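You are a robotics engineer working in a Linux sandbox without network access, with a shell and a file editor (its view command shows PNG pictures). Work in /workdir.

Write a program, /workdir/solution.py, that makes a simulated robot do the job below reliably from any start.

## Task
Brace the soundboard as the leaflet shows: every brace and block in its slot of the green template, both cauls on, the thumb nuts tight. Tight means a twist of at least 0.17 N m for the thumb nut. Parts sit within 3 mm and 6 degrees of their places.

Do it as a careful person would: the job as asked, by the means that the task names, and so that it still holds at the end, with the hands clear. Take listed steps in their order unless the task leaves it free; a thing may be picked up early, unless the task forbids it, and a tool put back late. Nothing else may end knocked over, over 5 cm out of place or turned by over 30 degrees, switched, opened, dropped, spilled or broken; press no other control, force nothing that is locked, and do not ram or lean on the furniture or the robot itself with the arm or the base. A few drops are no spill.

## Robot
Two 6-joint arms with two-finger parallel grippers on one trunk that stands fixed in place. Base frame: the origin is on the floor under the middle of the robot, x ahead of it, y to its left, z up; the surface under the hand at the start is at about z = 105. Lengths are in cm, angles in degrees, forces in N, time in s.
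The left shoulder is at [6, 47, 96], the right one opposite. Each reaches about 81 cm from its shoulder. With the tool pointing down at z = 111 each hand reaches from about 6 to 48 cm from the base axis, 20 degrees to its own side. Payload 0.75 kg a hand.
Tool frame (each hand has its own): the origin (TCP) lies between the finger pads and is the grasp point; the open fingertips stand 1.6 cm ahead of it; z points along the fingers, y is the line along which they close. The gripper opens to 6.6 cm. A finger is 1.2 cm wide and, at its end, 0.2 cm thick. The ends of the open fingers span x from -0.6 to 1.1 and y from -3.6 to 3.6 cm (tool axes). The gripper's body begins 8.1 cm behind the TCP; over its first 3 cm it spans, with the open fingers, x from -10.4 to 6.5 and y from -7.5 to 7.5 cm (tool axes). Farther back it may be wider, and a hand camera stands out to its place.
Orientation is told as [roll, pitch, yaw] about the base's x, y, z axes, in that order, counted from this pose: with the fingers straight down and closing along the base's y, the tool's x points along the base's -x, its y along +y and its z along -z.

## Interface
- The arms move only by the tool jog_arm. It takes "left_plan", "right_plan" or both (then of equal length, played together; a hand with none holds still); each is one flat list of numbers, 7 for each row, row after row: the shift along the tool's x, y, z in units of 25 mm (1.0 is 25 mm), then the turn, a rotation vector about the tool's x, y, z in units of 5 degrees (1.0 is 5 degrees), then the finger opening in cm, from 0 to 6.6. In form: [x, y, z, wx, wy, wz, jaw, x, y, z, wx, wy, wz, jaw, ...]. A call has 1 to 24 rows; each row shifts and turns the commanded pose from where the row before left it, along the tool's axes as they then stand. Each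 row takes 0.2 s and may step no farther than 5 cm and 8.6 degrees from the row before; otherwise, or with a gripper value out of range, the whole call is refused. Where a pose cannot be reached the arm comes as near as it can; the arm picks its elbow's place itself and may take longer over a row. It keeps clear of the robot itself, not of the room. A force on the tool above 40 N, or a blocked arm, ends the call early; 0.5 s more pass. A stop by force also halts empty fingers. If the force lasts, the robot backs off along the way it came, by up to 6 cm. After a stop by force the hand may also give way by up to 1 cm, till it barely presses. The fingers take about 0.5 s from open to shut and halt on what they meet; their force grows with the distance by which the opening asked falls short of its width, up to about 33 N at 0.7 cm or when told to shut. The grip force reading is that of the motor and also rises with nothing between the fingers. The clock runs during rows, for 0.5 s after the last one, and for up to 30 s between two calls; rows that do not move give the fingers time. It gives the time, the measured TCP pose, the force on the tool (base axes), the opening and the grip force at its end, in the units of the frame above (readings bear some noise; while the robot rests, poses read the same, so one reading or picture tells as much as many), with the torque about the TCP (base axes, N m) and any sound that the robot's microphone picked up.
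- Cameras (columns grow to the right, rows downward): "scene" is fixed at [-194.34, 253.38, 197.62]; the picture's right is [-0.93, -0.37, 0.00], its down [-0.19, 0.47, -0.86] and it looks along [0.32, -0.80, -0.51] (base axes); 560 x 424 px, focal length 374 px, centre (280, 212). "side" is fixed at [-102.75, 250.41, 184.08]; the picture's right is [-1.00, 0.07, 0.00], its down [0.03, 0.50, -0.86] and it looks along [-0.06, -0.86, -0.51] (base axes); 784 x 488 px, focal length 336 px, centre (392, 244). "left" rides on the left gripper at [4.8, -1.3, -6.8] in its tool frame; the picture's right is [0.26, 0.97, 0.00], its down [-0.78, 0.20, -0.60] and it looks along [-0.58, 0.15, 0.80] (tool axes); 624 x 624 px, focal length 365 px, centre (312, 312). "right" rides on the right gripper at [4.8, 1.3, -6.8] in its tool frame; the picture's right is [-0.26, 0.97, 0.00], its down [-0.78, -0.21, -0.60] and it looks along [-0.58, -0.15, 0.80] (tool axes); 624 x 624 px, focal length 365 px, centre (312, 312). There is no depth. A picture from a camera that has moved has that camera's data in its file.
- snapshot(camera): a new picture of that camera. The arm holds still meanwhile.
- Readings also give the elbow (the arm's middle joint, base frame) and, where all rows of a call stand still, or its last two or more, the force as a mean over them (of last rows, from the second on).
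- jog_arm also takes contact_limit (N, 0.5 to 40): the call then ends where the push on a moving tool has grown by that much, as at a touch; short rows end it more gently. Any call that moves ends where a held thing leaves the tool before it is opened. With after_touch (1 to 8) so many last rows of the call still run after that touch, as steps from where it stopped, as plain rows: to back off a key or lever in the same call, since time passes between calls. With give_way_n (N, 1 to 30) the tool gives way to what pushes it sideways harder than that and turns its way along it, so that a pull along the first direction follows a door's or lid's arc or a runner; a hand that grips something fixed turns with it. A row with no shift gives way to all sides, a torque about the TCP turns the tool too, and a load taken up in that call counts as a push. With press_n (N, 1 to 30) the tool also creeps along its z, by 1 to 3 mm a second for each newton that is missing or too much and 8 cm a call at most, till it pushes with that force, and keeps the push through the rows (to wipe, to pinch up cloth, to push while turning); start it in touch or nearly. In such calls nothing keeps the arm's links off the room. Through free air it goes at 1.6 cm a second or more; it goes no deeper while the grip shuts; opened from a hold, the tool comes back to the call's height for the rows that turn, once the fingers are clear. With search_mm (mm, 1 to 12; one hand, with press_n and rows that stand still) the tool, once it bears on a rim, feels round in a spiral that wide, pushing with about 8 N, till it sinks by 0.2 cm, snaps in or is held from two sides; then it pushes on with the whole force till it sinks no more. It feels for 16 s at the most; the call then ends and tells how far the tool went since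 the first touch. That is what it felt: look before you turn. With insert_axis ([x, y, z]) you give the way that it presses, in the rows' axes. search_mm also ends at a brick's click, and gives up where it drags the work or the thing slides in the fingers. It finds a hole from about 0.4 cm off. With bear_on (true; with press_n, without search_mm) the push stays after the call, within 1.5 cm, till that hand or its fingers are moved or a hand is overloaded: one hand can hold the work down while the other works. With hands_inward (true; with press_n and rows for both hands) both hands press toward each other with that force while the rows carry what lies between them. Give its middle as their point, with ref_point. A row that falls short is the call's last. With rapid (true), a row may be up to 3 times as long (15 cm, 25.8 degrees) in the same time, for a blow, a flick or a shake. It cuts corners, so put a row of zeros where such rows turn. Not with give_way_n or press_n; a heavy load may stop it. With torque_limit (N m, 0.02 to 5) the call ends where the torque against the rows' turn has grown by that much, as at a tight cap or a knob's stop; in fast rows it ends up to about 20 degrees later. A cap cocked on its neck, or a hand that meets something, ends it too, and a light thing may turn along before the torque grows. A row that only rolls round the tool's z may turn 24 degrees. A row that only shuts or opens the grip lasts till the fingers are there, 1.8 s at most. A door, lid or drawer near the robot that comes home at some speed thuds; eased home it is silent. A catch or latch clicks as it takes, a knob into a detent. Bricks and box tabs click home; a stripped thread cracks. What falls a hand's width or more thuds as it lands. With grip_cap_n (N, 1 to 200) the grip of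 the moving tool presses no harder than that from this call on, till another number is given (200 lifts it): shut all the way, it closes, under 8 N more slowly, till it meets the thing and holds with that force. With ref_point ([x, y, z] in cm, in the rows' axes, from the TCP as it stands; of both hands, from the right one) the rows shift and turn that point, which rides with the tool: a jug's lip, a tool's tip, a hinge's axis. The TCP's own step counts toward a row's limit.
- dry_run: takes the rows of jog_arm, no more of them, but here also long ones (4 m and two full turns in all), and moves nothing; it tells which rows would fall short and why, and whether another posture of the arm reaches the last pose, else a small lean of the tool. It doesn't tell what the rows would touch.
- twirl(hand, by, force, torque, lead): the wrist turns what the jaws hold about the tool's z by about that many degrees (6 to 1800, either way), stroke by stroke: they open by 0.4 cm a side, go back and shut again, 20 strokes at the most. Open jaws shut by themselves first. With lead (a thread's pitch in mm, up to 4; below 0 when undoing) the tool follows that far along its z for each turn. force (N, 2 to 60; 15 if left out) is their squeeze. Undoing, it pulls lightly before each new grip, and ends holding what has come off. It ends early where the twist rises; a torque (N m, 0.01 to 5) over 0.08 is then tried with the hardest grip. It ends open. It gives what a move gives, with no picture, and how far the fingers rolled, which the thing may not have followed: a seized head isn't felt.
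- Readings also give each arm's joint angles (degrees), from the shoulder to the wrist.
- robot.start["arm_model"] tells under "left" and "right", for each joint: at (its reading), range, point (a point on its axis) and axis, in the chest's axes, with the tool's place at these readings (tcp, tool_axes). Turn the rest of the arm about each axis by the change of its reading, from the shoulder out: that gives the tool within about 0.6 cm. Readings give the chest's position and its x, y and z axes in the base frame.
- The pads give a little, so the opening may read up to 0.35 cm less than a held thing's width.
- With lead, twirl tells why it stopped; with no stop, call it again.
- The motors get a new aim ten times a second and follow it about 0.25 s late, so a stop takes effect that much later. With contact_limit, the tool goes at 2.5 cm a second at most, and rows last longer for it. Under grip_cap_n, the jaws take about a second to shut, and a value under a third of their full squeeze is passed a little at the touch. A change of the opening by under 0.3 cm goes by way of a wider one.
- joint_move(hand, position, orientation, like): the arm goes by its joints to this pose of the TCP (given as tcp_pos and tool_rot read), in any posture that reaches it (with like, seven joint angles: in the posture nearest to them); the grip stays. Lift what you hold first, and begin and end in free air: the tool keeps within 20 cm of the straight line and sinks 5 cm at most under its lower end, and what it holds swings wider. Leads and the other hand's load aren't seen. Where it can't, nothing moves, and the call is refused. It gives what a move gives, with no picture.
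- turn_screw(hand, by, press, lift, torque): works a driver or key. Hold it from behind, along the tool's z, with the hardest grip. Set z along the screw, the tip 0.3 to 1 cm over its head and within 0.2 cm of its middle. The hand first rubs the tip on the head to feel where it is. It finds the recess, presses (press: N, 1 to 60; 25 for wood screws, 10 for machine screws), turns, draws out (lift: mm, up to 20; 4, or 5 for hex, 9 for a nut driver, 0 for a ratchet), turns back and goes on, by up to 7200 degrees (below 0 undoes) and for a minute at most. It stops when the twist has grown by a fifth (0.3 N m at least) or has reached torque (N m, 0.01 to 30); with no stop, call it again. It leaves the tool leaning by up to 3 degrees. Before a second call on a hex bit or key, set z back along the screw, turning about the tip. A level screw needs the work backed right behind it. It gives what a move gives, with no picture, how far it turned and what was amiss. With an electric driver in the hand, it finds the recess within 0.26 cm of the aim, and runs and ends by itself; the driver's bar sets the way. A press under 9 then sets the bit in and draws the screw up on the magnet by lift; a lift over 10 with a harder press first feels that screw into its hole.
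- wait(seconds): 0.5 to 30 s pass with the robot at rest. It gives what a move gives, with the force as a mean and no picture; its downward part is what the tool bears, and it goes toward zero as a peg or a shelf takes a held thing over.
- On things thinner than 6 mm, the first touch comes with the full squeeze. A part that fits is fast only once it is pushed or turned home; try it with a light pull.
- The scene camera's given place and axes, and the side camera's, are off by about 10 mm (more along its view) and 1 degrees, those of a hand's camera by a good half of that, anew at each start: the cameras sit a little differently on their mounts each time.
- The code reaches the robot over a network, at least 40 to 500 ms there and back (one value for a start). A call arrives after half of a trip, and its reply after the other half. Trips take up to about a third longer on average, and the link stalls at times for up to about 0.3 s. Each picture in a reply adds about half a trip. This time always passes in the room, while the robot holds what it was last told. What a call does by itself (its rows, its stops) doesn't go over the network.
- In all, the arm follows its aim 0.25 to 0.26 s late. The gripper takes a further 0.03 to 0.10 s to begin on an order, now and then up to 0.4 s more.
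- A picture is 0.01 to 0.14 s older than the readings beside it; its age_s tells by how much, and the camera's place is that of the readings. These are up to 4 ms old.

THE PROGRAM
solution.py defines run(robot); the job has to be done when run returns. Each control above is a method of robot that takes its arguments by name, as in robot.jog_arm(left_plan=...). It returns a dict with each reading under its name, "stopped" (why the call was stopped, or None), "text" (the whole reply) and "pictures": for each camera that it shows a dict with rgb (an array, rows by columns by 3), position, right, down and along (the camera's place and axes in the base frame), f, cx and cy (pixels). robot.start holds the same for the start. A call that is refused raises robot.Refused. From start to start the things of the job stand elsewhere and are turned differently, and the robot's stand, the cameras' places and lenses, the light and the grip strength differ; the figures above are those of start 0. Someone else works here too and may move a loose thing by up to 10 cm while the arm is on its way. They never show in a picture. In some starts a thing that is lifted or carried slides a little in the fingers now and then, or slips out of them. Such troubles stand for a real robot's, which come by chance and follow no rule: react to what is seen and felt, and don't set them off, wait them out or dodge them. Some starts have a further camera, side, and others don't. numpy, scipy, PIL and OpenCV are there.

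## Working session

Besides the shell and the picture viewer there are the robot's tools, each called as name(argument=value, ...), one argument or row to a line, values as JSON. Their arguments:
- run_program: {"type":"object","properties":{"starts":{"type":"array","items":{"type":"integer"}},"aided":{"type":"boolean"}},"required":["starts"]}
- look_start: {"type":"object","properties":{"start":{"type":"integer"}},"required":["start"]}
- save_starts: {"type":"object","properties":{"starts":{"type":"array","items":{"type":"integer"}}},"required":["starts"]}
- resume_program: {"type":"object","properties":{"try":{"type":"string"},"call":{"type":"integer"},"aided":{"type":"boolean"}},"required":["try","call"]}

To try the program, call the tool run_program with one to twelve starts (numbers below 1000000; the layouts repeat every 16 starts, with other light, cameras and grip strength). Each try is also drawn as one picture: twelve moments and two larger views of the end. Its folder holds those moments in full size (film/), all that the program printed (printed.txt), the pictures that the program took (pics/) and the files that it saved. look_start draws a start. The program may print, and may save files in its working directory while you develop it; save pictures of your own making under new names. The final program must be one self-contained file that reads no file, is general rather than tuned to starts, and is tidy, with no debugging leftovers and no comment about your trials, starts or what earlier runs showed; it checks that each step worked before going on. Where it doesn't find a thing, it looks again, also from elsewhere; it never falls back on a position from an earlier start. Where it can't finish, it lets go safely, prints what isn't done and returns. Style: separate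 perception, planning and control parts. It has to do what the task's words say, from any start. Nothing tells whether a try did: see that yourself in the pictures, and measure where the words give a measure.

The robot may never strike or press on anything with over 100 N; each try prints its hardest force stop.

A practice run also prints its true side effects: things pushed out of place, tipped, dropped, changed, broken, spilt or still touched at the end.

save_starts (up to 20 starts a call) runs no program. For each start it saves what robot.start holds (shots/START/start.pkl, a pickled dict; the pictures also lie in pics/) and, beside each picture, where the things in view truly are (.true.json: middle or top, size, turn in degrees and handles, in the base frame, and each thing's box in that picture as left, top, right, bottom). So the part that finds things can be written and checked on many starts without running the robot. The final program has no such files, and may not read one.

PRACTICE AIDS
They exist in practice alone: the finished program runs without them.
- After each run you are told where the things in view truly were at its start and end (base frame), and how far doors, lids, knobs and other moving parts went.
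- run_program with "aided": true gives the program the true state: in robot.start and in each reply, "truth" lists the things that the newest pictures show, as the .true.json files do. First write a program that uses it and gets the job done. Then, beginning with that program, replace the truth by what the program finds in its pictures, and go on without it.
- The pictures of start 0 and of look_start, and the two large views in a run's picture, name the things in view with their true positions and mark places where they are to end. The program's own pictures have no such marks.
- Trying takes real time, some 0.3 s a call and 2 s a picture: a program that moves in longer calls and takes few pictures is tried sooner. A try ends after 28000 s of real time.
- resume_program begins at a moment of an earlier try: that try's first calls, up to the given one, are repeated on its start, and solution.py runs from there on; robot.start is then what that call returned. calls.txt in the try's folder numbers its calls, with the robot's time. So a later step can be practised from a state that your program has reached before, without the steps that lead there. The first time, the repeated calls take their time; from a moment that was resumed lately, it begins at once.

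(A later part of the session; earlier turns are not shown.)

```bash
cd /workdir; cat src/c_parts.py src/d_scene.py
```

```text
# --- The parts ---------------------------------------------------------------------------------

FLAT = (0, 1, 5)
CAUL_HOLE_RADIUS, NUT_HOLE_RADIUS = 0.4, 0.3
NOTCH_HALF = 0.48


@dataclass(eq=False)
class Part:
    kind: Kind
    pose: np.ndarray
    distance: float = np.inf        # from how far its pose was measured
    notch_votes: float = 0.0        # above zero where the notch is seen on the side that the pose says
    slot: int = None                # the number of the place that it has been put in

    @property
    def placed(self):
        return self.slot is not None

    @property
    def on_bench(self):
        return self.pose[2, 3] < BOARD_Z - 0.5

    @property
    def solid(self):
        return self.kind.solid.moved(self.pose)

    @property
    def centre(self):
        return carry(self.pose, (0, 0, self.kind.size[2] / 2))


def part_lines(kind):
    """A part's edges: both ends, the normals of the faces that meet there, and the rise of the face above a foot edge."""
    length, width, height = kind.size
    lines = []

    def circle(x, radius, z, outer=False):
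        spokes = np.array([(np.cos(a), np.sin(a), 0) for a in np.linspace(0, 2 * np.pi, 17)])
        for a, b in zip(spokes, spokes[1:]):
            side = unit(a + b) if outer else UP
            lines.append(((x, 0, z) + radius * a, (x, 0, z) + radius * b, UP if z else side, side, 0 if z else height))

    if kind.family == "nut":
        circle(0, length / 2, height, True)
        circle(0, length / 2, 0, True)
        circle(0, NUT_HOLE_RADIUS, height)
        return [np.array(x, float) for x in zip(*lines)]
    for s in (1, -1):
        y, side, end = s * width / 2, (0, s, 0), (s, 0, 0)
        for (x0, z0), (x1, z1) in zip(kind.profile, kind.profile[1:]):
            lines.append(((x0, y, z0), (x1, y, z1), unit(np.array([z0 - z1, 0, x1 - x0])), side, 0))
        x, z = s * length / 2, kind.profile[0][1]
        lines.append(((x, -width / 2, z), (x, width / 2, z), UP, end, 0))
        lines.append(((-length / 2, y, 0), (length / 2, y, 0), side, side, z))
        lines.append(((x, -width / 2, 0), (x, width / 2, 0), end, end, z))
        if kind.family == "block":
            lines += [((x, t * width / 2, 0), (x, t * width / 2, z), end, (0, t, 0), 0) for t in (1, -1)]
        if kind.family == "caul":
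            circle(s * STUDS[1][0], CAUL_HOLE_RADIUS, height)
    return [np.array(x, float) for x in zip(*lines)]


PART_LINES = {kind: part_lines(kind) for kind in KINDS}


def part_edges(view, kind, at, solids=(), reach=2.0, sunk=False):
    """Points (in the part's frame) on the edges that the view shows, their normals in the picture, and their lines."""
    a, b, first, second, rise = PART_LINES[kind]
    sight = unit(carry(inverse(at), view.camera[:3, 3]) - (a + b) / 2)
    facing = np.maximum((sight * first).sum(axis=1), (sight * second).sum(axis=1)) > 0.05
    size = np.linalg.norm(b - a, axis=1)
    counts = np.where(size < 0.6, 1, np.clip(size / 0.3, 5, 40).astype(int)) * facing
    line = np.repeat(np.arange(len(a)), counts)
    share = np.concatenate([0.06 + 0.88 * (np.arange(n) + 0.5) / max(n, 1) for n in counts])
    points = a[line] + share[:, None] * (b - a)[line]
    world = carry(at, points)
    pixels = view.project(world)
    along = view.project(carry(at, points + 0.01 * (b - a)[line])) - pixels
    normals = unit(np.c_[-along[:, 1], along[:, 0]])
    face = np.abs(((view.project(world + rise[line, None] * at[:3, 2]) - pixels) * normals).sum(axis=1))
    use = ((rise[line] == 0) | (face > 2 * reach + 2)) & (np.linalg.norm(along, axis=1) > 0.008)
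    if sunk:
        use &= points[:, 2] > TEMPLATE_Z - FLOOR_Z + 0.1
    if kind.notch:
        use &= np.abs(np.abs(points[:, 0]) - kind.notch) > NOTCH_HALF + 0.2
    use[use] = view.sees(world[use], solids)
    return points[use], normals[use], line[use]


@dataclass
class Fit:
    """A part's pose as fitted to pictures, its standard errors (own axes) and the share of its edges that were found."""
    pose: np.ndarray
    errors: np.ndarray
    agreement: float


def stepped(at, freedoms, values):
    step = np.zeros(np.shape(values)[:-1] + (6,))
    step[..., list(freedoms)] = values
    return nudged(at, step)


def fit_part(kind, guess, views, solids=(), freedoms=FLAT, spread=(0.5, 0.5, 0.5, 5, 5, 5), reaches=(4, 2.5, 2), sunk=False):
    """Moves a part that is already within a few pixels onto the edges in the pictures."""
    prior = prior_of(np.array(spread)[list(freedoms)])
    values = np.zeros(len(freedoms))
    for reach in reaches:
        now = stepped(guess, freedoms, values)
        matches, tried = [], 0
        for view in views:
            points, normals, _ = part_edges(view, kind, now, solids, reach, sunk)
            if len(points):
                found, strength = find_steps(view.colours, view.project(carry(now, points)), normals, reach)
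                matches.append((view, *(x[strength > 5] for x in (points, normals, found))))
                tried += len(points)
        if sum(len(m[1]) for m in matches) < 8:
            return None

        def misfit(x):
            at = stepped(guess, freedoms, x)
            return np.concatenate([((v.project(carry(at, p)) - f) * n).sum(axis=1) for v, p, n, f in matches])

        values, information, left = robust_fit(misfit, values, max(0.6, reach / 4), prior, 3)
    errors = np.zeros(6)
    errors[list(freedoms)] = np.sqrt(np.diag(np.linalg.inv(information / 4 + prior)))
    return Fit(stepped(guess, freedoms, values), errors, (np.abs(left) < 1.2).sum() / tried)


def notch_vote(view, kind, at, solids=()):
    """How much more clearly the notch shows on the side that the pose says than on the other."""
    eye = carry(inverse(at), view.camera[:3, 3])
    contrast = []
    for x in (kind.notch, -kind.notch):
        along = x + np.arange(-2.0, 2.01, 0.1)
        if kind is LOWER_CROSS:
            points = np.c_[along, np.zeros(len(along)), np.full(len(along), kind.size[2])]
        else:
            points = np.c_[along, np.full(len(along), np.sign(eye[1]) * kind.size[1] / 2), np.full(len(along), 0.45)]
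            sight = eye - points[len(points) // 2]
            if abs(sight[1]) * view.focal / (sight @ sight) < 1.5:
                return 0.0
        if not view.sees(carry(at, points), solids).all():
            return 0.0
        colours = np.log(sample(view.colours, view.project(carry(at, points))) + 10)
        inner = np.abs(along - x) < 0.75
        spread = np.linalg.norm(colours - np.median(colours[~inner], axis=0), axis=1)
        contrast.append(np.percentile(spread[inner], 75) - np.percentile(spread[~inner], 60))
    return float(np.clip((contrast[0] - contrast[1]) / 0.2, -1, 1))


def tints(view):
    """Red and blue against green, and the brightness, as logarithms."""
    r, g, b = (np.log(c + 4) for c in view.channels(0.8))
    return np.dstack([r - g, b - g, g])


def bench_samples(view):
    """The tints of pixels that may be the bench."""
    t = tints(view)[::6, ::6].reshape(-1, 3)
    return t[(t[:, 0] > 0.05) & (t[:, 1] < -0.28) & (t[:, 2] > 3.8)]


def bench_tint(samples):
    """The commonest of the tints."""
    centre = np.median(samples, axis=0)
    for width in (0.15, 0.08, 0.05):
        centre = np.median(samples[np.abs(samples[:, 1] - centre[1]) < width], axis=0)
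    return centre


class Colouring:
    """A picture sorted by colour, measured against the bench's."""

    def __init__(self, view, bench, solids):
        red, blue, light = np.moveaxis(tints(view) - bench, 2, 0)
        self.view, self.blue, self.light = view, blue, light
        self.hidden = view.finger_mask(0.2)
        for solid in solids:
            self.hidden |= view.silhouette(solid)
        self.bare = (np.abs(blue) < 0.09) & (np.abs(red) < 0.12) & (light > -0.9) & ~self.hidden
        level = np.median(light[self.bare]) if self.bare.any() else 0.0
        self.light -= level
        on_bench = np.zeros(red.shape, np.uint8)
        area = cv2.morphologyEx(self.bare.astype(np.uint8), cv2.MORPH_OPEN, np.ones((7, 7)))
        if area.any():
            cv2.fillConvexPoly(on_bench, cv2.convexHull(cv2.findNonZero(area)), 1)
        wood = ((blue > 0.1) | (self.light < -0.85)) & (red > np.where(self.light > 0.2, -0.45, -0.25))
        self.hidden |= on_bench == 0
        self.red = cv2.morphologyEx((wood & (red > 0.045) & (self.light > -1.0) | (red > 0.13)).astype(np.uint8),
                                    cv2.MORPH_OPEN, np.ones((5, 5))) > 0
        self.rest = (wood | (blue < -0.12)) & ~(cv2.dilate(self.red.astype(np.uint8), np.ones((5, 5))) > 0)

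    def blobs(self):
        """Each patch that may be a part, whether it has the blocks' red, and whether all of its length shows."""
        for mask, red in ((self.red, True), (self.rest, False)):
            cover = (self.hidden | (self.red & (not red))).astype(np.uint8)
            cover = cv2.dilate(cover, np.ones((9, 9)), borderValue=1)
            mask = cv2.morphologyEx((mask & ~self.hidden).astype(np.uint8), cv2.MORPH_OPEN, np.ones((3, 3)))
            count, labels, stats, _ = cv2.connectedComponentsWithStats(cv2.morphologyEx(mask, cv2.MORPH_CLOSE, np.ones((3, 3))))
            for n in range(1, count):
                if 60 < stats[n, cv2.CC_STAT_AREA] < 90000:
                    pixels = np.argwhere(labels == n)
                    spread = pixels - pixels.mean(axis=0)
                    along = spread @ np.linalg.eigh(spread.T @ spread)[1][:, 1]
                    cut = cover[tuple(pixels.T)] > 0
                    at_end = (along < along.min() + 5) | (along > along.max() - 5) | red
                    yield labels == n, red, (cut & at_end).sum() < 3 + 0.02 * len(pixels) * red and cut.mean() < 0.3


def blob_guesses(colouring, blob, red, floor):
    """The kinds and poses that a patch's size and colour allow."""
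    view = colouring.view
    pixels = cv2.findNonZero(blob.astype(np.uint8))[:, 0] + 0.5

    def footprint(height):
        (x, y), (a, b), yaw = cv2.minAreaRect(view.on_plane(pixels, floor + height)[:, :2].astype(np.float32))
        return x, y, max(a, b), min(a, b), yaw + (90 if b > a else 0)

    if red:
        x, y, length, _, _ = footprint(3.0)
        if 3.5 < length < 22:
            return [(kind, flat_pose(x, y, floor, yaw)) for kind in (NECK_BLOCK, TAIL_BLOCK) for yaw in range(0, 180, 30)]
        return []
    x, y, length, width, yaw = footprint(0.7)
    bright = np.percentile(colouring.light[blob], 85) > 0.12
    brassy = (colouring.blue[blob] < -0.12).mean()
    kinds = [k for k in KINDS if k.family == ("brace" if bright else "caul") and -1.2 < length - k.size[0] < 2.5 and brassy < 0.2]
    if 2 < width and length < 6 and (bright or brassy > 0.2):
        kinds.append(NUT)
    return [(kind, flat_pose(x, y, floor, yaw)) for kind in kinds]


def fit_blob(colouring, blob, kind, guess):
    """Lays a part's outline on a patch's. Gives the pose and the share of their areas that they have in common."""
    view = colouring.view
    image = cv2.GaussianBlur(blob.astype(np.float32) * 100, (0, 0), 1.2)
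    scale = view.focal / np.linalg.norm(guess[:3, 3] - view.camera[:3, 3])
    values = np.zeros(3)
    for reach in (1.2, 0.8, 0.5, 0.3) if kind.family == "block" else (0.7, 0.35):
        now = stepped(guess, FLAT, values)
        points, normals = outline_points(view, kind.solid.moved(now).corners, 4)
        pixels = view.project(points)
        found, strength = find_steps(image, pixels, normals, max(2.0, reach * scale))
        use = (strength > 8) & (sample(colouring.hidden.view(np.uint8), found + 3 * normals) == 0)
        if use.sum() < 6:
            return guess, 0.0
        points, normals, found = carry(inverse(now), points[use]), normals[use], found[use]
        values = robust_fit(lambda x: ((view.project(carry(stepped(guess, FLAT, x), points)) - found) * normals).sum(axis=1),
                            values, max(1.0, reach * scale / 2), prior_of(2, 2, 40), 2)[0]
    at = stepped(guess, FLAT, values)
    shown = view.silhouette(kind.solid.moved(at)) & ~colouring.hidden
    return at, (shown & blob).sum() / (shown | blob).sum()


def spot_parts(colouring, floor=TABLE_Z):
    """The loose parts that a picture shows from end to end."""
    view, parts = colouring.view, []
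    for blob, red, whole in colouring.blobs():
        guesses = blob_guesses(colouring, blob, red, floor) if whole else []
        tries = [(*fit_blob(colouring, blob, kind, guess), kind) for kind, guess in guesses]
        at, overlap, kind = max(tries, key=lambda t: t[1], default=(None, 0, None))
        if overlap > 0.68:
            fit = fit_part(kind, at, [view])
            if fit and fit.agreement > 0.58:
                vote = notch_vote(view, kind, fit.pose) if kind.notch else 0.0
                parts.append(Part(kind, fit.pose, np.linalg.norm(at[:3, 3] - view.camera[:3, 3]), vote))
    return parts


# --- What is where ---------------------------------------------------------------------------------

HALF_TURN = flat_pose(0, 0, 0, 180)
LEAFLET_X = 17.8
TEMPLATE_RIM = np.c_[template_outline()[0], np.zeros(len(template_outline()[0]))]
STRAY_RING = cylinder(11, 0, 1, facets=12).corners[::2]
GRID, GRID_ORIGIN, GRID_SHAPE = 0.2, np.array([0.0, -90.0]), (600, 900)


def grid_cells(points):
    """Row and column of points in the maps of the bench."""
    cells = ((points[..., :2] - GRID_ORIGIN) / GRID).astype(int)
    return np.clip(cells[..., 0], 0, GRID_SHAPE[0] - 1), np.clip(cells[..., 1], 0, GRID_SHAPE[1] - 1)


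def paint(grid, points, value):
    """Sets the cells within the hull of the points."""
    corners = np.round(((points[:, 1::-1] - GRID_ORIGIN[::-1]) / GRID - 0.5) * 8).astype(np.int32)
    cv2.fillConvexPoly(grid, cv2.convexHull(corners), float(value), shift=3)


def grown(grid, margin):
    return cv2.dilate(grid, cv2.getStructuringElement(cv2.MORPH_ELLIPSE, (2 * round(margin / GRID) + 1,) * 2))


class Scene:
    """All that the pictures have shown so far."""

    def __init__(self):
        self.calibration = Calibration()
        self.home, self.at_home = None, True
        self.counts = dict.fromkeys(itertools.product(SIDES, ("board", "fingers")), 0)
        self.parts = []
        self.tint_samples = {side: np.zeros((0, 3)) for side in SIDES}
        self.bare = np.zeros(GRID_SHAPE, np.uint8)

    @property
    def board(self):
        return self.calibration.board()

    def locate(self, view):
        view.locate(self.calibration.camera(view.side, view.joints), self.calibration.mount(view.side))

    def solids(self, without=None):
        return [p.solid for p in self.parts if p is not without]

    def studs(self):
        return [s.moved(self.board) for s in STUD_SOLIDS]

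    def learn_fingers(self, view):
        sighting = sight_fingers(view, self.calibration.mount(view.side), not self.counts[view.side, "fingers"])
        if sighting:
            self.counts[view.side, "fingers"] += 1
            self.calibration.add(sighting)
            self.locate(view)
        return bool(sighting)

    def learn_board(self, view, solids=()):
        """Uses the template's edges, where the picture shows them, to refine the calibration."""
        calibration = self.calibration
        if self.home is None:
            guess = spot_board(view)
            if guess is None:
                return False
            calibration.board_guess = guess
        prior = calibration.camera_prior(view.side, view.joints)
        rough = np.sqrt(np.diag(np.linalg.inv(prior))).max() > 0.5
        filled = [p.slot for p in self.parts if p.slot is not None]
        sighting = sight_board(view, self.board, self.solids() + list(solids), filled, prior, rough)
        if sighting:
            self.counts[view.side, "board"] += 1
            before = self.board
            calibration.add(sighting)
            self.board_moved(before)
            self.locate(view)
        return bool(sighting)

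    def board_moved(self, before):
        """Takes along what lies on the board."""
        self.home = self.board if self.home is None or self.at_home else self.home
        for part in self.parts:
            if part.pose[2, 3] > BOARD_Z - 0.5:
                part.pose = self.board @ inverse(before) @ part.pose

    def loosen_board(self, shift, angle, guess=None):
        before, self.at_home = self.board, False
        self.calibration.loosen_board(shift, angle, guess)
        self.board_moved(before)

    def learn_tint(self, view):
        self.tint_samples[view.side] = np.vstack([self.tint_samples[view.side], bench_samples(view)[::3]])

    def colouring(self, view):
        return Colouring(view, bench_tint(self.tint_samples[view.side]), [BOARD_SOLID.moved(self.board)])

    def learn_parts(self, view):
        """Notes the loose parts in a picture, and forgets those that are gone. Gives the ones seen."""
        colouring = self.colouring(view)
        self.mark_bare(view, colouring.bare)
        for part in [p for p in self.parts if not p.placed]:
            area = view.silhouette(part.solid) & ~colouring.hidden
            if view.sees(part.solid.corners).mean() > 0.4 and area.sum() > 60 and colouring.bare[area].mean() > 0.8:
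                self.parts.remove(part)
        return [self.merge(found) for found in spot_parts(colouring) if found.distance < 62]

    def merge(self, found):
        for part in [p for p in self.parts if not p.placed]:
            if np.linalg.norm(part.centre - found.centre) > 1.4:
                continue
            same = part.kind is found.kind
            if same:
                if part.pose[:3, 0] @ found.pose[:3, 0] < 0:
                    found.pose, found.notch_votes = found.pose @ HALF_TURN, -found.notch_votes
                part.notch_votes += found.notch_votes
            if found.distance < max(part.distance, 30):
                part.kind, part.pose, part.distance = found.kind, found.pose, found.distance
                part.notch_votes = part.notch_votes if same else found.notch_votes
            return part
        self.parts.append(found)
        return found

    def mark_bare(self, view, bare):
        rows, columns = np.mgrid[2:GRID_SHAPE[0]:5, 2:GRID_SHAPE[1]:5]
        ground = np.dstack([GRID_ORIGIN[0] + GRID * (rows + 0.5), GRID_ORIGIN[1] + GRID * (columns + 0.5), rows * 0 + TABLE_Z])
        pixels = view.project(ground)
        seen = view.in_frame(pixels) & (np.linalg.norm(ground - view.camera[:3, 3], axis=2) < 65)
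        seen &= sample(cv2.erode(bare.astype(np.uint8), np.ones((5, 5))), pixels) > 0
        self.bare |= cv2.resize(seen.astype(np.uint8), GRID_SHAPE[::-1], interpolation=cv2.INTER_NEAREST)

    def bench_limits(self):
        """The least and greatest x and y of the bench, in the frame that the board had at first."""
        cells = np.argwhere(cv2.erode(self.bare, np.ones((11, 11)))[::5, ::5])
        if len(cells) < 500:
            return np.array([-20.0, -60.0]), np.array([36.0, 60.0])
        points = carry(inverse(self.home), np.c_[GRID_ORIGIN + 5 * GRID * cells, np.zeros(len(cells))])[:, :2]
        return np.percentile(points, 0.2, axis=0) - 1, np.percentile(points, 99.8, axis=0) + 1

    def relief(self, without=None):
        """The height of everything on and round the bench."""
        low, high = self.bench_limits()
        fixed = [(box((-60, 60), (low[1] - 40, low[1] - 1), (0, 1)).corners, 106),
                 (box((-60, 60), (high[1] + 12, high[1] + 40), (0, 1)).corners, 106),
                 (box((high[0] + 1, 70), (-99, 99), (0, 1)).corners, 200)]
        fixed += [(box((LEAFLET_X + 0.3 * (z - TABLE_Z), 38), (-22, 21), (0, 1)).corners, z + 1) for z in range(80, 107)]
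        tops = [(carry(self.home, corners), z) for corners, z in fixed]
        tops += [(carry(self.board, BOARD_SOLID.corners), BOARD_Z), (carry(self.board, TEMPLATE_RIM), TEMPLATE_Z)]
        tops += [(s.corners, s.corners[:, 2].max()) for s in self.solids(without) + self.studs()]
        heights, strays = np.full((2, *GRID_SHAPE), TABLE_Z, np.float32)
        for corners, z in sorted(tops, key=lambda top: top[1]):
            paint(heights, corners, z)
        for part in sorted((p for p in self.parts if p is not without and p.on_bench), key=lambda p: p.kind.size[2]):
            paint(strays, (part.solid.corners[:, None] + STRAY_RING).reshape(-1, 3), part.solid.corners[:, 2].max())
        return Relief(heights, strays)


class Relief:
    """A height map, also widened by a small margin, by a large one, and by how far loose things may have been moved."""

    def __init__(self, heights, strays):
        self.exact, self.close, self.wide = heights, grown(heights, 0.2), grown(heights, 1.2)
        self.roomy = np.maximum(self.wide, strays)

    def headroom(self, points, level):
        """The least height of a set of points (..., n, 3) above one of the maps."""
        return (points[..., 2] - level[grid_cells(points)]).min(axis=-1)
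```

```bash
cd /workdir; cat src/e_planning.py src/f_control.py src/g_rig.py
```

```text
# ======================================================================================
# Planning: grasps, viewpoints and routes
# ======================================================================================

HAND_SOLIDS = [box((-3.3, 3.6), (-7.5, 7.5), (-13, -8.1)), box((3.0, 6.5), (-3.3, 3.3), (-10.5, -6.6)),
               box((-10.4, -3), (-4, 4), (-14, -8.1)), box((-4, 4), (-4, 4), (-24, -13))]
LEAST_SPARE, WORKING_SPARE = 0.8, 1.1
CARRY_COST = 3.0
MARGIN_LOW, MARGIN_HIGH = np.array([5, 5, 3, 5, 5, 10]), np.array([5, 0.5, 5, 5, 4, 10])


def skin(solid, spacing):
    """Points spread over a convex body's surface."""
    points = [solid.corners]
    for a, b, c in solid.corners[ConvexHull(solid.corners).simplices]:
        n = int(np.ceil(max(np.linalg.norm(a - b), np.linalg.norm(a - c), np.linalg.norm(b - c)) / spacing * 2))
        points.append([(i * a + j * b + (n - i - j) * c) / n for i in range(n + 1) for j in range(n + 1 - i)])
    points = np.vstack(points)
    return points[np.unique(np.round(points / spacing), axis=0, return_index=True)[1]]


WEDGE_SKIN = np.vstack([skin(FINGER_WEDGE, 0.45), skin(FINGER_ROOT, 1.5)])
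BODY_SKIN = np.vstack([skin(s, 1.8) for s in HAND_SOLIDS])
PART_SKIN = {kind: skin(kind.solid, 1.0) for kind in KINDS}


def finger_skin(gap):
    return np.vstack([(WEDGE_SKIN + (0, gap / 2, 0)) * (1, s, 1) for s in (1, -1)])


def carry_all(poses, points):
    return points @ np.swapaxes(poses[..., :3, :3], -1, -2) + poses[..., None, :3, 3]


def in_range(joints):
    return ((joints > JOINT_LOW + MARGIN_LOW) & (joints < JOINT_HIGH - MARGIN_HIGH)).all(axis=-1)


def spare_reach(calibration, side, tools):
    """How much farther the wrist could reach at these poses; below zero where they are out of range."""
    joints, spare = calibration.joints_for(side, tools)
    return np.where(in_range(joints), spare, -1.0)


def hand_is_clear(relief, tool, gaps, margin=0.1):
    """Whether the fingers, at each of these openings, and the hand's body touch nothing."""
    return (all(relief.headroom(carry(tool, finger_skin(gap)), relief.close) > margin for gap in gaps)
            and relief.headroom(carry(tool, BODY_SKIN), relief.wide) > 0.3)


@dataclass(eq=False)
class Grasp:
    """The tool's pose in the part's frame before and after the fingers shut, and the part's width between them.

    The two differ where the hand comes in aslant, to reach farther, and the fingers roll the part square.
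    """
    tool: np.ndarray
    held: np.ndarray
    width: float
    opening: float
    roll: float
    cost: float


def pinch(point, yaw, lean, roll=0.0):
    """The tool pose that puts the middle of the fingertips on a point."""
    tool = pose(rotation=rot(2, yaw) @ rot(0, roll)) @ tool_pose((0, 0, 0), 0, lean)
    return shifted(tool, np.asarray(point) - carry(tool, (PAD_X, 0, TIP_Z)))


def grasps_of(kind):
    length, width, height = kind.size
    offsets, yaws, rolls = [0.0], (0, 180), (0, -12, 12, -22, 22, -30, 30, -36, 36)
    foot = {"brace": 0.55, "block": 2.2, "caul": 0.3, "nut": 0.3}[kind.family]
    if kind.family in ("brace", "caul"):
        offsets = [u for u in np.arange(-9, 9.1, 1.5) if abs(u) <= 0.3 * length - 1 or not u]
        offsets = [u for u in offsets if not kind.notch or abs(u - kind.notch) > 1.9]
    else:
        yaws = (0, 90, 180, 270) if kind.family == "block" else range(0, 360, 15)
    rolls = {"brace": rolls, "block": rolls[:5]}.get(kind.family, (0,))
    grasps = []
    for u, yaw, lean, roll in itertools.product(offsets, yaws, range(-25, 61, 5), rolls):
        if roll and (lean < 0 or lean % 10 or np.hypot(lean, roll) > 56):
            continue
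        crosswise = kind.family == "block" and yaw % 180
        span = length if crosswise else width
        point = (u, 0, foot + 0.49 * abs(np.sin(np.radians(lean))) + 0.004 * abs(roll))
        cost = (lean / (30 if lean > 0 else 15)) ** 2 + (u / 4) ** 2 + 0.7 * bool(crosswise) + (2 + (roll / 15) ** 2) * bool(roll)
        grasps.append(Grasp(pinch(point, yaw, lean, roll), pinch(point, yaw, lean), span, min(span + 1.2, 6.6), roll, cost))
    return grasps


GRASPS = {kind: grasps_of(kind) for kind in KINDS}


def posture_costs(calibration, side, tools):
    """How awkward it is to work at these poses; infinite where they are out of reach."""
    joints, spare = calibration.joints_for(side, tools)
    costs = 2.0 / np.maximum(spare, 0.1) + (joints[..., 5] / 150) ** 4 + (joints[..., 3] / 70) ** 2
    return np.where((spare > WORKING_SPARE) & in_range(joints), costs, np.inf)


def resting_places(scene, relief, kind):
    """Free places on the bench where a part can be set down to be taken anew. The strip before the board serves both arms."""
    low, high = scene.bench_limits()
    yaws = np.arange(0, 360 if kind.notch else 180, 30)
    places = [(x, y, yaw) for x in np.arange(low[0] + 6, 16, 6) for y in np.arange(low[1] + 8, high[1] - 6, 6) for yaw in yaws]
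    strip = max(low[0] + 1.2, min((low[0] - BOARD_HALF) / 2, -BOARD_HALF - 2.2), -BOARD_HALF - 3.5)
    places += [(strip, y, yaw) for y in np.arange(-24, 24.1, 3) for yaw in yaws if yaw % 180 == 90]
    places = np.array(places)
    poses = scene.home @ pose(np.c_[places[:, :2], np.full(len(places), TABLE_Z)], rot(2, places[:, 2]))
    points = carry_all(poses, PART_SKIN[kind])
    on_strip = places[:, 0] == strip
    free = np.where(on_strip, relief.close[grid_cells(points)].max(axis=1), relief.wide[grid_cells(points)].max(axis=1)) < TABLE_Z + 0.1
    inside = (carry_all(inverse(scene.home), points)[..., :2] > low + np.where(on_strip, 0.5, 3.0)[:, None, None]).all(axis=(1, 2))
    return poses[free & inside & ((scene.bare[grid_cells(points)].mean(axis=1) > 0.8) | on_strip)]


@dataclass
class Carry:
    """One arm takes a part with this grasp and sets it down at this pose."""
    side: str
    grasp: Grasp
    goal: np.ndarray


def plan_carries(scene, part, goals, extra_costs=None, shunned=()):
    """The easiest series of up to three carries that brings a part to one of the goals, and its cost.

    extra_costs(side, grasps) adds to the cost of the last carry. The shunned grasps aren't used for the first.
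    """
    relief, grasps = scene.relief(part), GRASPS[part.kind]
    nodes = np.concatenate([[part.pose], goals, resting_places(scene, relief, part.kind)])
    first_rest = 1 + len(goals)
    square = np.flatnonzero([not g.roll for g in grasps])
    tools, helds, own = (np.array([getattr(g, name) for g in grasps]) for name in ("tool", "held", "cost"))
    shapes, shape_of = np.unique(helds.round(6), axis=0, return_inverse=True)
    put = np.array([posture_costs(scene.calibration, side, nodes[:, None] @ shapes)[:, shape_of.ravel()] for side in SIDES])
    take = np.full_like(put, np.inf)
    take[:, first_rest:, square] = put[:, first_rest:, square]
    take[:, 0] = [posture_costs(scene.calibration, side, part.pose @ tools) for side in SIDES]
    take += own + CARRY_COST
    put[:, 0] = np.inf
    put[:, 1:first_rest] += np.where([bool(g.roll) for g in grasps], np.inf, 0)
    if extra_costs:
        put[:, 1:first_rest] += np.array([extra_costs(side, grasps) for side in SIDES])[:, None]
    for side, grasp in shunned:
        take[SIDES.index(side), 0, grasps.index(grasp)] += 3
    checked = set()
    for _ in range(150):
        cost, path = cheapest_path(take, put, first_rest)
        if path is None:
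            break
        blocked = False
        for s, g, start, end in path:
            for table, node, tool in ((take, start, grasps[g].tool), (put, end, grasps[g].held)):
                if (id(table), node, g) not in checked:
                    checked.add((id(table), node, g))
                    if not hand_is_clear(relief, nodes[node] @ tool, (grasps[g].width + 0.4, grasps[g].opening)):
                        table[:, node, g], blocked = np.inf, True
        if not blocked:
            return [Carry(SIDES[s], grasps[g], nodes[end]) for s, g, _, end in path], cost
    return None, np.inf


def cheapest_path(take, put, first_rest):
    """From node 0 to a goal, given the costs (side, node, grasp) of taking and putting. Steps are (side, grasp, from, to)."""
    reached = np.r_[0.0, np.full(take.shape[1] - 1, np.inf)]
    layers, best = [], (np.inf, None)
    for _ in range(3):
        holding = take + reached[:, None]
        origin = holding.argmin(axis=1)
        total = put + holding.min(axis=1)[:, None]
        total = np.moveaxis(total, 1, 0).reshape(len(reached), -1)
        layers.append((origin, total.argmin(axis=1)))
        reached = total.min(axis=1)
        node = 1 + reached[1:first_rest].argmin()
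        if reached[node] < best[0]:
            best = reached[node], []
            for origin, choice in layers[::-1]:
                s, g = divmod(choice[node], take.shape[2])
                best[1].insert(0, (s, g, origin[s, g], node))
                node = origin[s, g]
        if best[0] < (len(layers) + 1) * (CARRY_COST + 0.5):
            break
    return best


def arm_solids(calibration, side, joints):
    """An arm's hand and links, coarsely."""
    tool = calibration.tool(side, joints)
    elbow, wrist, _ = arm_chain(side, joints)
    cube = box((-4.5, 4.5), (-4.5, 4.5), (-4.5, 4.5)).corners
    return ([s.moved(tool) for s in HAND_SOLIDS + [box((-2, 3.6), (-6, 6), (-8.1, 1.6))]]
            + [Solid(np.vstack([cube + a, cube + b])) for a, b in ((elbow, wrist), (shoulder(side), elbow))])


def within_reach(calibration, side, tools):
    """The poses, each drawn in towards the shoulder and kept within the joints' ranges."""
    tools = np.array(tools)
    for _ in range(4):
        lack = np.maximum(LEAST_SPARE + 0.3 - calibration.joints_for(side, tools)[1], 0)
        inward = unit((shoulder(side) - tools[..., :3, 3] + HAND * tools[..., :3, 2]) * (1, 1, 0))
        tools = shifted(tools, inward * lack[..., None])
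    return calibration.tool(side, np.clip(calibration.joints_for(side, tools)[0], JOINT_LOW + MARGIN_LOW + 0.1, JOINT_HIGH - MARGIN_HIGH - 0.1))


def straight(a, b, shift=3.0, angle=6.0):
    """Poses along the straight way from a to b, without a."""
    step = difference(a, b)
    count = int(max(1, np.ceil(np.linalg.norm(step[:3]) / shift), np.ceil(np.linalg.norm(step[3:]) / angle)))
    return blend(a, b, np.arange(1, count + 1) / count)


def plan_route(calibration, side, start, goal, points, relief, others):
    """Poses that take the tool up, across as low as is safe, and down to the goal; None if no way is clear.

    The points (tool axes) are those of the hand and of what it holds.
    """
    for lift in (0, 2, 4, 6, 9, 13, 18, 24):
        level = min(start[2, 3], goal[2, 3]) + lift
        ends = [shifted(t, UP * max(0, level - t[2, 3])) for t in (start, goal)]
        ends = [e if e[2, 3] == t[2, 3] else within_reach(calibration, side, e) for e, t in zip(ends, (start, goal))]
        joints = [calibration.joints_for(side, t)[0] for t in ends]
        share = np.linspace(0, 1, 61)
        across = calibration.tool(side, joints[0] + share[:, None] * (joints[1] - joints[0]))
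        floor = ends[0][2, 3] + share * (ends[1][2, 3] - ends[0][2, 3])
        across[1:-1] = within_reach(calibration, side, shifted(across, UP * (floor - across[:, 2, 3])[:, None]))[1:-1]
        swept = carry_all(across, points)
        if relief.headroom(swept, relief.roomy).min() < 1.2 or spare_reach(calibration, side, across[1:]).min() < 0:
            continue
        if any(solid.clearance(swept[::3, ::4]).min() < 2.0 for solid in others):
            continue
        steps = difference(across[:-1], across[1:])
        effort = np.maximum(np.linalg.norm(steps[:, :3], axis=1) / 3.6, np.linalg.norm(steps[:, 3:], axis=1) / 6.8)
        effort = np.concatenate([[0], np.cumsum(effort)])
        picks = np.searchsorted(effort, np.linspace(0, effort[-1] - 1e-9, int(effort[-1]) + 2)[1:])
        rise = list(straight(start, ends[0])) if ends[0][2, 3] > start[2, 3] else []
        fall = list(straight(ends[1], goal)) if ends[1][2, 3] > goal[2, 3] else []
        return rise + list(across[np.unique(np.r_[picks, 60])]) + fall
    return None


def plan_looks(scene, side, points, near, distance, relief, others, slant=0.0):
    """Tool poses from which the open hand's camera shows the points well, the best first.

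    Wanted are a pose close to the given one, about that distance, and a view about that far from the vertical.
    """
    calibration = scene.calibration
    mount = calibration.mount(side)
    eye, middle = mount[:3, 3], points.mean(axis=0)
    heading = yaw_of(near @ pose(rotation=TOOL_DOWN))
    options = np.array(list(itertools.product(range(-90, 91, 15), range(-20, 41, 10), (8, 20, 32), (1, 1.3, 1.7, 2.2, 3))))
    yaw, lean, ahead, farther = options.T
    aim = unit(np.c_[-np.sin(np.radians(ahead)), -eye[1] / 12 + 0 * ahead, np.cos(np.radians(ahead))])
    tools = tool_pose(middle, heading + yaw, lean)
    tools = tools @ pose(-eye - aim * (distance * farther)[:, None])
    cameras = tools @ mount
    local = carry_all(inverse(cameras), points)
    seen = (np.abs(local[..., :2]) < 0.8 * local[..., 2:]).all(axis=-1)
    in_tool = carry_all(inverse(tools), points)
    for finger in finger_solids(6.6) + finger_solids(6.6, FINGER_ROOT):
        seen &= ~finger.hides(eye, in_tool, 0.4)
    travel = difference(near, tools)
    steepness = np.degrees(np.arccos(unit(cameras[:, :3, 3] - middle)[:, 2]))
    costs = (12 * (1 - seen.mean(axis=1)) + 2 * np.log(farther) + ((steepness - slant) / 40) ** 2
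             + np.linalg.norm(travel[:, :3], axis=1) / 40 + np.linalg.norm(travel[:, 3:], axis=1) / 60)
    costs[spare_reach(calibration, side, tools) < LEAST_SPARE + 0.3] = np.inf
    hand = np.vstack([BODY_SKIN, finger_skin(6.6)[::5]])
    blockers = [s for s in scene.solids() + others if s.clearance(points).min() > 0.05]
    ranked = []
    for n in np.argsort(costs)[:120]:
        swept = carry(tools[n], hand)
        if np.isinf(costs[n]) or len(ranked) == 12:
            break
        if relief.headroom(swept, relief.wide) > 1.5 and all(s.clearance(swept).min() > 3 for s in others):
            hidden = np.any([s.hides(cameras[n, :3, 3], points) for s in blockers], axis=0).mean() if blockers else 0
            ranked.append((costs[n] + 10 * hidden, n))
    return [tools[n] for _, n in sorted(ranked)]


# ======================================================================================
# Control: moving an arm whose joints sag and stick
# ======================================================================================

class Setback(Exception):
    """A step didn't work; the caller looks again and retries."""


def read_pose(position, angles):
    roll, pitch, yaw = angles
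    return pose(position, rot(2, yaw) @ rot(1, pitch) @ rot(0, roll) @ TOOL_DOWN)


def pose_angles(t):
    return Rotation.from_matrix(t[:3, :3] @ TOOL_DOWN).as_euler("xyz", degrees=True).tolist()


def refined_joints(side, joints, tool):
    """The coarse joint readings, corrected to give the finely read pose."""
    weight = np.array([1 / 0.01] * 3 + [1 / 0.06] * 3)
    slope = jacobian(side, joints) * weight[:, None]
    miss = difference(forward(side, joints), tool) * weight
    return joints + np.linalg.solve(slope.T @ slope + np.eye(6) / 0.3 ** 2, slope.T @ miss)


class Arm:
    """One arm, moved through true tool poses.

    A joint rests behind its command by an amount that depends on the way it last turned; each command is led by that.
    """

    def __init__(self, robot, side, calibration):
        self.robot, self.side, self.calibration = robot, side, calibration
        self.read(robot.start)
        self.command = forward(side, self.joints)
        self.command_known = False
        self.aim = self.joints
        self.rising = np.zeros(6, bool)
        self.trim = np.zeros(6)
        self.jaw = 6.6
        self.stopped = None

    def read(self, reply):
        def value(name):
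            return np.array(reply[f"{self.side}_{name}"])

        self.joints = refined_joints(self.side, np.delete(value("joint angles"), 2), read_pose(value("tcp_pos"), value("tool_rot")))
        self.gap, self.force, self.torque = float(value("finger_gap")), value("force"), value("wrist_torque")
        self.stopped = reply.get("stopped")

    @property
    def tool(self):
        return self.calibration.tool(self.side, self.joints)

    def lag(self, joints):
        """By how much each joint comes to rest above its command."""
        _, wrist, tool = arm_chain(self.side, joints)
        outward = (wrist - shoulder(self.side)) * (1, 1, 0)
        reach, overhang = np.linalg.norm(outward), unit(outward) @ tool[:3, 2]
        rising = np.array([-0.17, 0.3, 0.02 + 0.5 * overhang, -0.13, -0.22, -0.17])
        falling = np.array([0.1, 0.3 + 0.034 * reach, 0.82 + 0.75 * overhang, 0.17, 0.12, 0.13])
        return np.where(self.rising, rising, falling) + self.trim

    def follow(self, tools, jaw=None, in_touch=False, **options):
        """Moves through the poses, one to a row. Tells whether it got to the end."""
        self.jaw = self.jaw if jaw is None else jaw
        self.aim = self.aim if in_touch else self.joints
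        commands = []
        for joints in self.calibration.joints_for(self.side, np.array(tools))[0]:
            change = joints - self.aim
            self.rising = np.where(np.abs(change) > 0.01, change > 0, self.rising)
            self.aim = joints
            commands.append(forward(self.side, np.clip(joints - self.lag(joints), JOINT_LOW + 1, JOINT_HIGH - (1, 0.3, 1, 1, 2, 1))))
        return self.send(commands, **options)

    def send(self, commands, **options):
        """Plays the commanded poses, in as many calls as it takes."""
        commands = list(commands)
        while commands:
            rows = []
            while commands and len(rows) < 24:
                steps = straight(self.command, commands[0], 4.9, 8.5)
                step = difference(self.command, steps[0])
                rows.append([*(step[:3] / 2.5), *(step[3:] / 5), self.jaw])
                self.command = steps[0]
                commands = commands[len(steps) == 1:]
            reply = self.robot.jog_arm(**{f"{self.side}_plan": np.ravel(rows).tolist()}, **options)
            self.read(reply)
            if self.stopped or "out of reach" in reply["text"] or "press_n" in options:
                self.aim, self.command, self.command_known = self.joints, forward(self.side, self.joints), False
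            if self.stopped:
                return False
        return True

    def set_jaw(self, jaw, **options):
        self.jaw = jaw
        return self.send([self.command], **options)

    def anchor(self):
        """Makes the commanded pose known again. The hand has to be in free air."""
        astray = np.abs(self.joints - self.lag(self.joints) - backward(self.side, self.command)[0]) > (1, 2.2, 1.8, 1, 1, 1)
        if astray.any() or not self.command_known:
            command = forward(self.side, self.joints - self.lag(self.joints))
            self.read(self.robot.joint_move(hand=self.side, position=command[:3, 3].tolist(), orientation=pose_angles(command),
                                            like=np.insert(self.joints, 2, 0).tolist()))
            self.command, self.command_known = command, True

    def learn_lag(self, share):
        self.trim += share * np.clip(self.joints - self.aim, -0.5, 0.5)

    def settle(self, tool, within=0.15, tries=3):
        """Corrects the pose, in free air, till the TCP is that near."""
        for _ in range(tries):
            miss = difference(self.tool, tool)
            if np.linalg.norm(miss[:3]) < within and np.linalg.norm(miss[3:]) < 4 * within:
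                break
            self.learn_lag(0.7)
            self.follow([tool])

    def snapshot(self):
        picture = self.robot.snapshot(camera=self.side)["pictures"][self.side]
        axes = Rotation.from_matrix(np.array([picture["right"], picture["down"], picture["along"]]).T).as_matrix()
        tool = pose(np.array(picture["position"]), axes) @ inverse(camera_mount(self.side))
        self.joints = refined_joints(self.side, self.joints, tool)
        return View(self.side, picture, self.joints, self.gap)


# ======================================================================================
# Skills: looking, travelling, picking up and setting down
# ======================================================================================

def rest_pose(side):
    return tool_pose((30, 40 * SIGN[side], 112), 0, -10)


class Rig:
    """Both arms and what they know of the scene."""

    def __init__(self, robot):
        self.scene = Scene()
        self.calibration = self.scene.calibration
        self.arms = {side: Arm(robot, side, self.calibration) for side in SIDES}

    def other_arm(self, side):
        return arm_solids(self.calibration, other(side), self.arms[other(side)].joints)

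    def travel(self, side, goal, jaw=None, part=None, hold=None):
        """Takes the tool to a pose by a clear route; hold is the carried part's pose in the tool's frame."""
        arm = self.arms[side]
        points = np.vstack([finger_skin(arm.gap)[::3], finger_skin(arm.gap if jaw is None else jaw)[::3], BODY_SKIN]
                           + ([carry(hold, PART_SKIN[part.kind])] if part else []))
        relief = self.scene.relief(part)
        route = plan_route(self.calibration, side, arm.tool, goal, points, relief, self.other_arm(side))
        if route is None and not self.at_rest(other(side)):
            self.rest(other(side))
            route = plan_route(self.calibration, side, arm.tool, goal, points, relief, self.other_arm(side))
        if route is None:
            raise Setback("no clear way")
        if not arm.follow(route + [goal], jaw):
            raise Setback(arm.stopped)
        arm.anchor()

    def at_rest(self, side):
        return np.linalg.norm(self.arms[side].tool[:3, 3] - rest_pose(side)[:3, 3]) < 4

    def rest(self, side):
        if not self.at_rest(side):
            self.travel(side, rest_pose(side))

    def look(self, side, part=None):
        """Takes a picture and learns from it where the board is."""
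        view = self.arms[side].snapshot()
        self.scene.locate(view)
        self.scene.learn_board(view, self.other_arm(side) + ([part] if part else []))
        return view

    def glide(self, side, goal):
        """A move high above everything, for when the scene isn't known yet."""
        arm = self.arms[side]
        goal = within_reach(self.calibration, side, goal)
        start, end = (self.calibration.joints_for(side, t)[0] for t in (arm.tool, goal))
        count = len(straight(arm.tool, goal)) + 1
        way = self.calibration.tool(side, np.linspace(start, end, count + 1)[1:])
        heights = np.linspace(arm.tool[2, 3], goal[2, 3], count + 1)[1:]
        arm.follow(list(within_reach(self.calibration, side, shifted(way, UP * (heights - way[:, 2, 3])[:, None]))) + [goal], 6.6)

    def find_board(self):
        scene = self.scene
        for side in SIDES:
            arm = self.arms[side]
            self.glide(side, shifted(arm.tool, UP * max(1, 113 - arm.tool[2, 3])))
            arm.anchor()
        for side in SIDES:
            s = SIGN[side]
            self.glide(other(side), rest_pose(other(side)))
            places = [(38, 14, -30, -10), (44, 8, -50, 5), (34, 24, -20, -5), (30, 4, -15, 0), (48, 20, -60, 10), (28, 30, -45, 10)]
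            for x, y, yaw, lean in places:
                self.glide(side, tool_pose((x, s * y, 112), s * yaw, lean))
                view = self.arms[side].snapshot()
                scene.locate(view)
                scene.learn_tint(view)
                scene.learn_fingers(view)
                scene.learn_board(view)
                if scene.counts[side, "board"] >= 2:
                    break
            else:
                raise Setback("the board isn't to be seen")
            for x, y, z, yaw, lean in ((-9, 8, 97, -75, 20), (-8, 12, 98, 15, -10)):
                self.glide(side, scene.board @ tool_pose((x, s * y, z), s * yaw, lean))
                self.look(side)
            self.glide(side, shifted(self.arms[side].tool, (-8, 8 * s, 112 - self.arms[side].tool[2, 3])))

    def survey(self, side, places):
        """Looks over one half of the bench from places given in the board's frame."""
        s = SIGN[side]
        for x, y, z, yaw, lean in places:
            goal = self.scene.board @ tool_pose((x, s * y, z), s * yaw, lean)
            self.travel(side, within_reach(self.calibration, side, goal), 6.6)
            view = self.look(side)
            self.scene.learn_tint(view)
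            self.scene.learn_parts(view)

    def look_at(self, side, points, near, distance, slant=15.0):
        """Brings the open hand to where it sees the points, and takes a picture."""
        for goal in plan_looks(self.scene, side, points, near, distance, self.scene.relief(), self.other_arm(side), slant)[:4]:
            try:
                self.travel(side, goal, 6.6)
            except Setback:
                if self.arms[side].stopped:
                    raise
                continue
            return self.look(side)
        raise Setback("no place to look from")

    def inspect(self, side, part, near):
        """Measures a loose part from close by."""
        length = part.kind.size[0]
        points = carry(part.pose, part.kind.solid.corners * (1 + 1.5 / length, 1, 1))
        view = self.look_at(side, points, near, max(20, 1.15 * length))
        if part not in self.scene.learn_parts(view):
            raise Setback(f"the {part.kind.name} isn't where it was")

    def pick(self, side, part, grasp):
        """Takes hold of a part and lifts it. Gives its pose in the tool's frame."""
        arm = self.arms[side]
        tool = part.pose @ grasp.tool
        above = shifted(tool, UP * (part.kind.size[2] + TABLE_Z - carry(tool, (PAD_X, 0, TIP_Z))[2] + part.pose[2, 3] - TABLE_Z + 2.0))
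        self.travel(side, above, grasp.opening)
        arm.settle(above, 0.3, 1)
        arm.follow(straight(above, tool, 0.8))
        arm.settle(tool, 0.15, 2)
        say('pick miss', f6(difference(tool, arm.tool)))
        arm.set_jaw(0.0)
        say('gap', arm.gap, arm.force, f6(difference(tool, arm.tool)))
        if abs(arm.gap - grasp.width + 0.1) > 0.35:
            arm.set_jaw(grasp.opening)
            arm.follow(straight(arm.tool, above))
            raise Setback(f"the fingers missed the {part.kind.name}")
        hold = inverse(arm.tool) @ part.pose
        ideal = inverse(grasp.tool)
        offset = difference(ideal, hold)
        hold = nudged(ideal, offset * (1, 0, 1, 0, 1, 0))
        arm.follow(straight(arm.tool, shifted(arm.tool, UP * 2.5), 1.0))
        return hold
```

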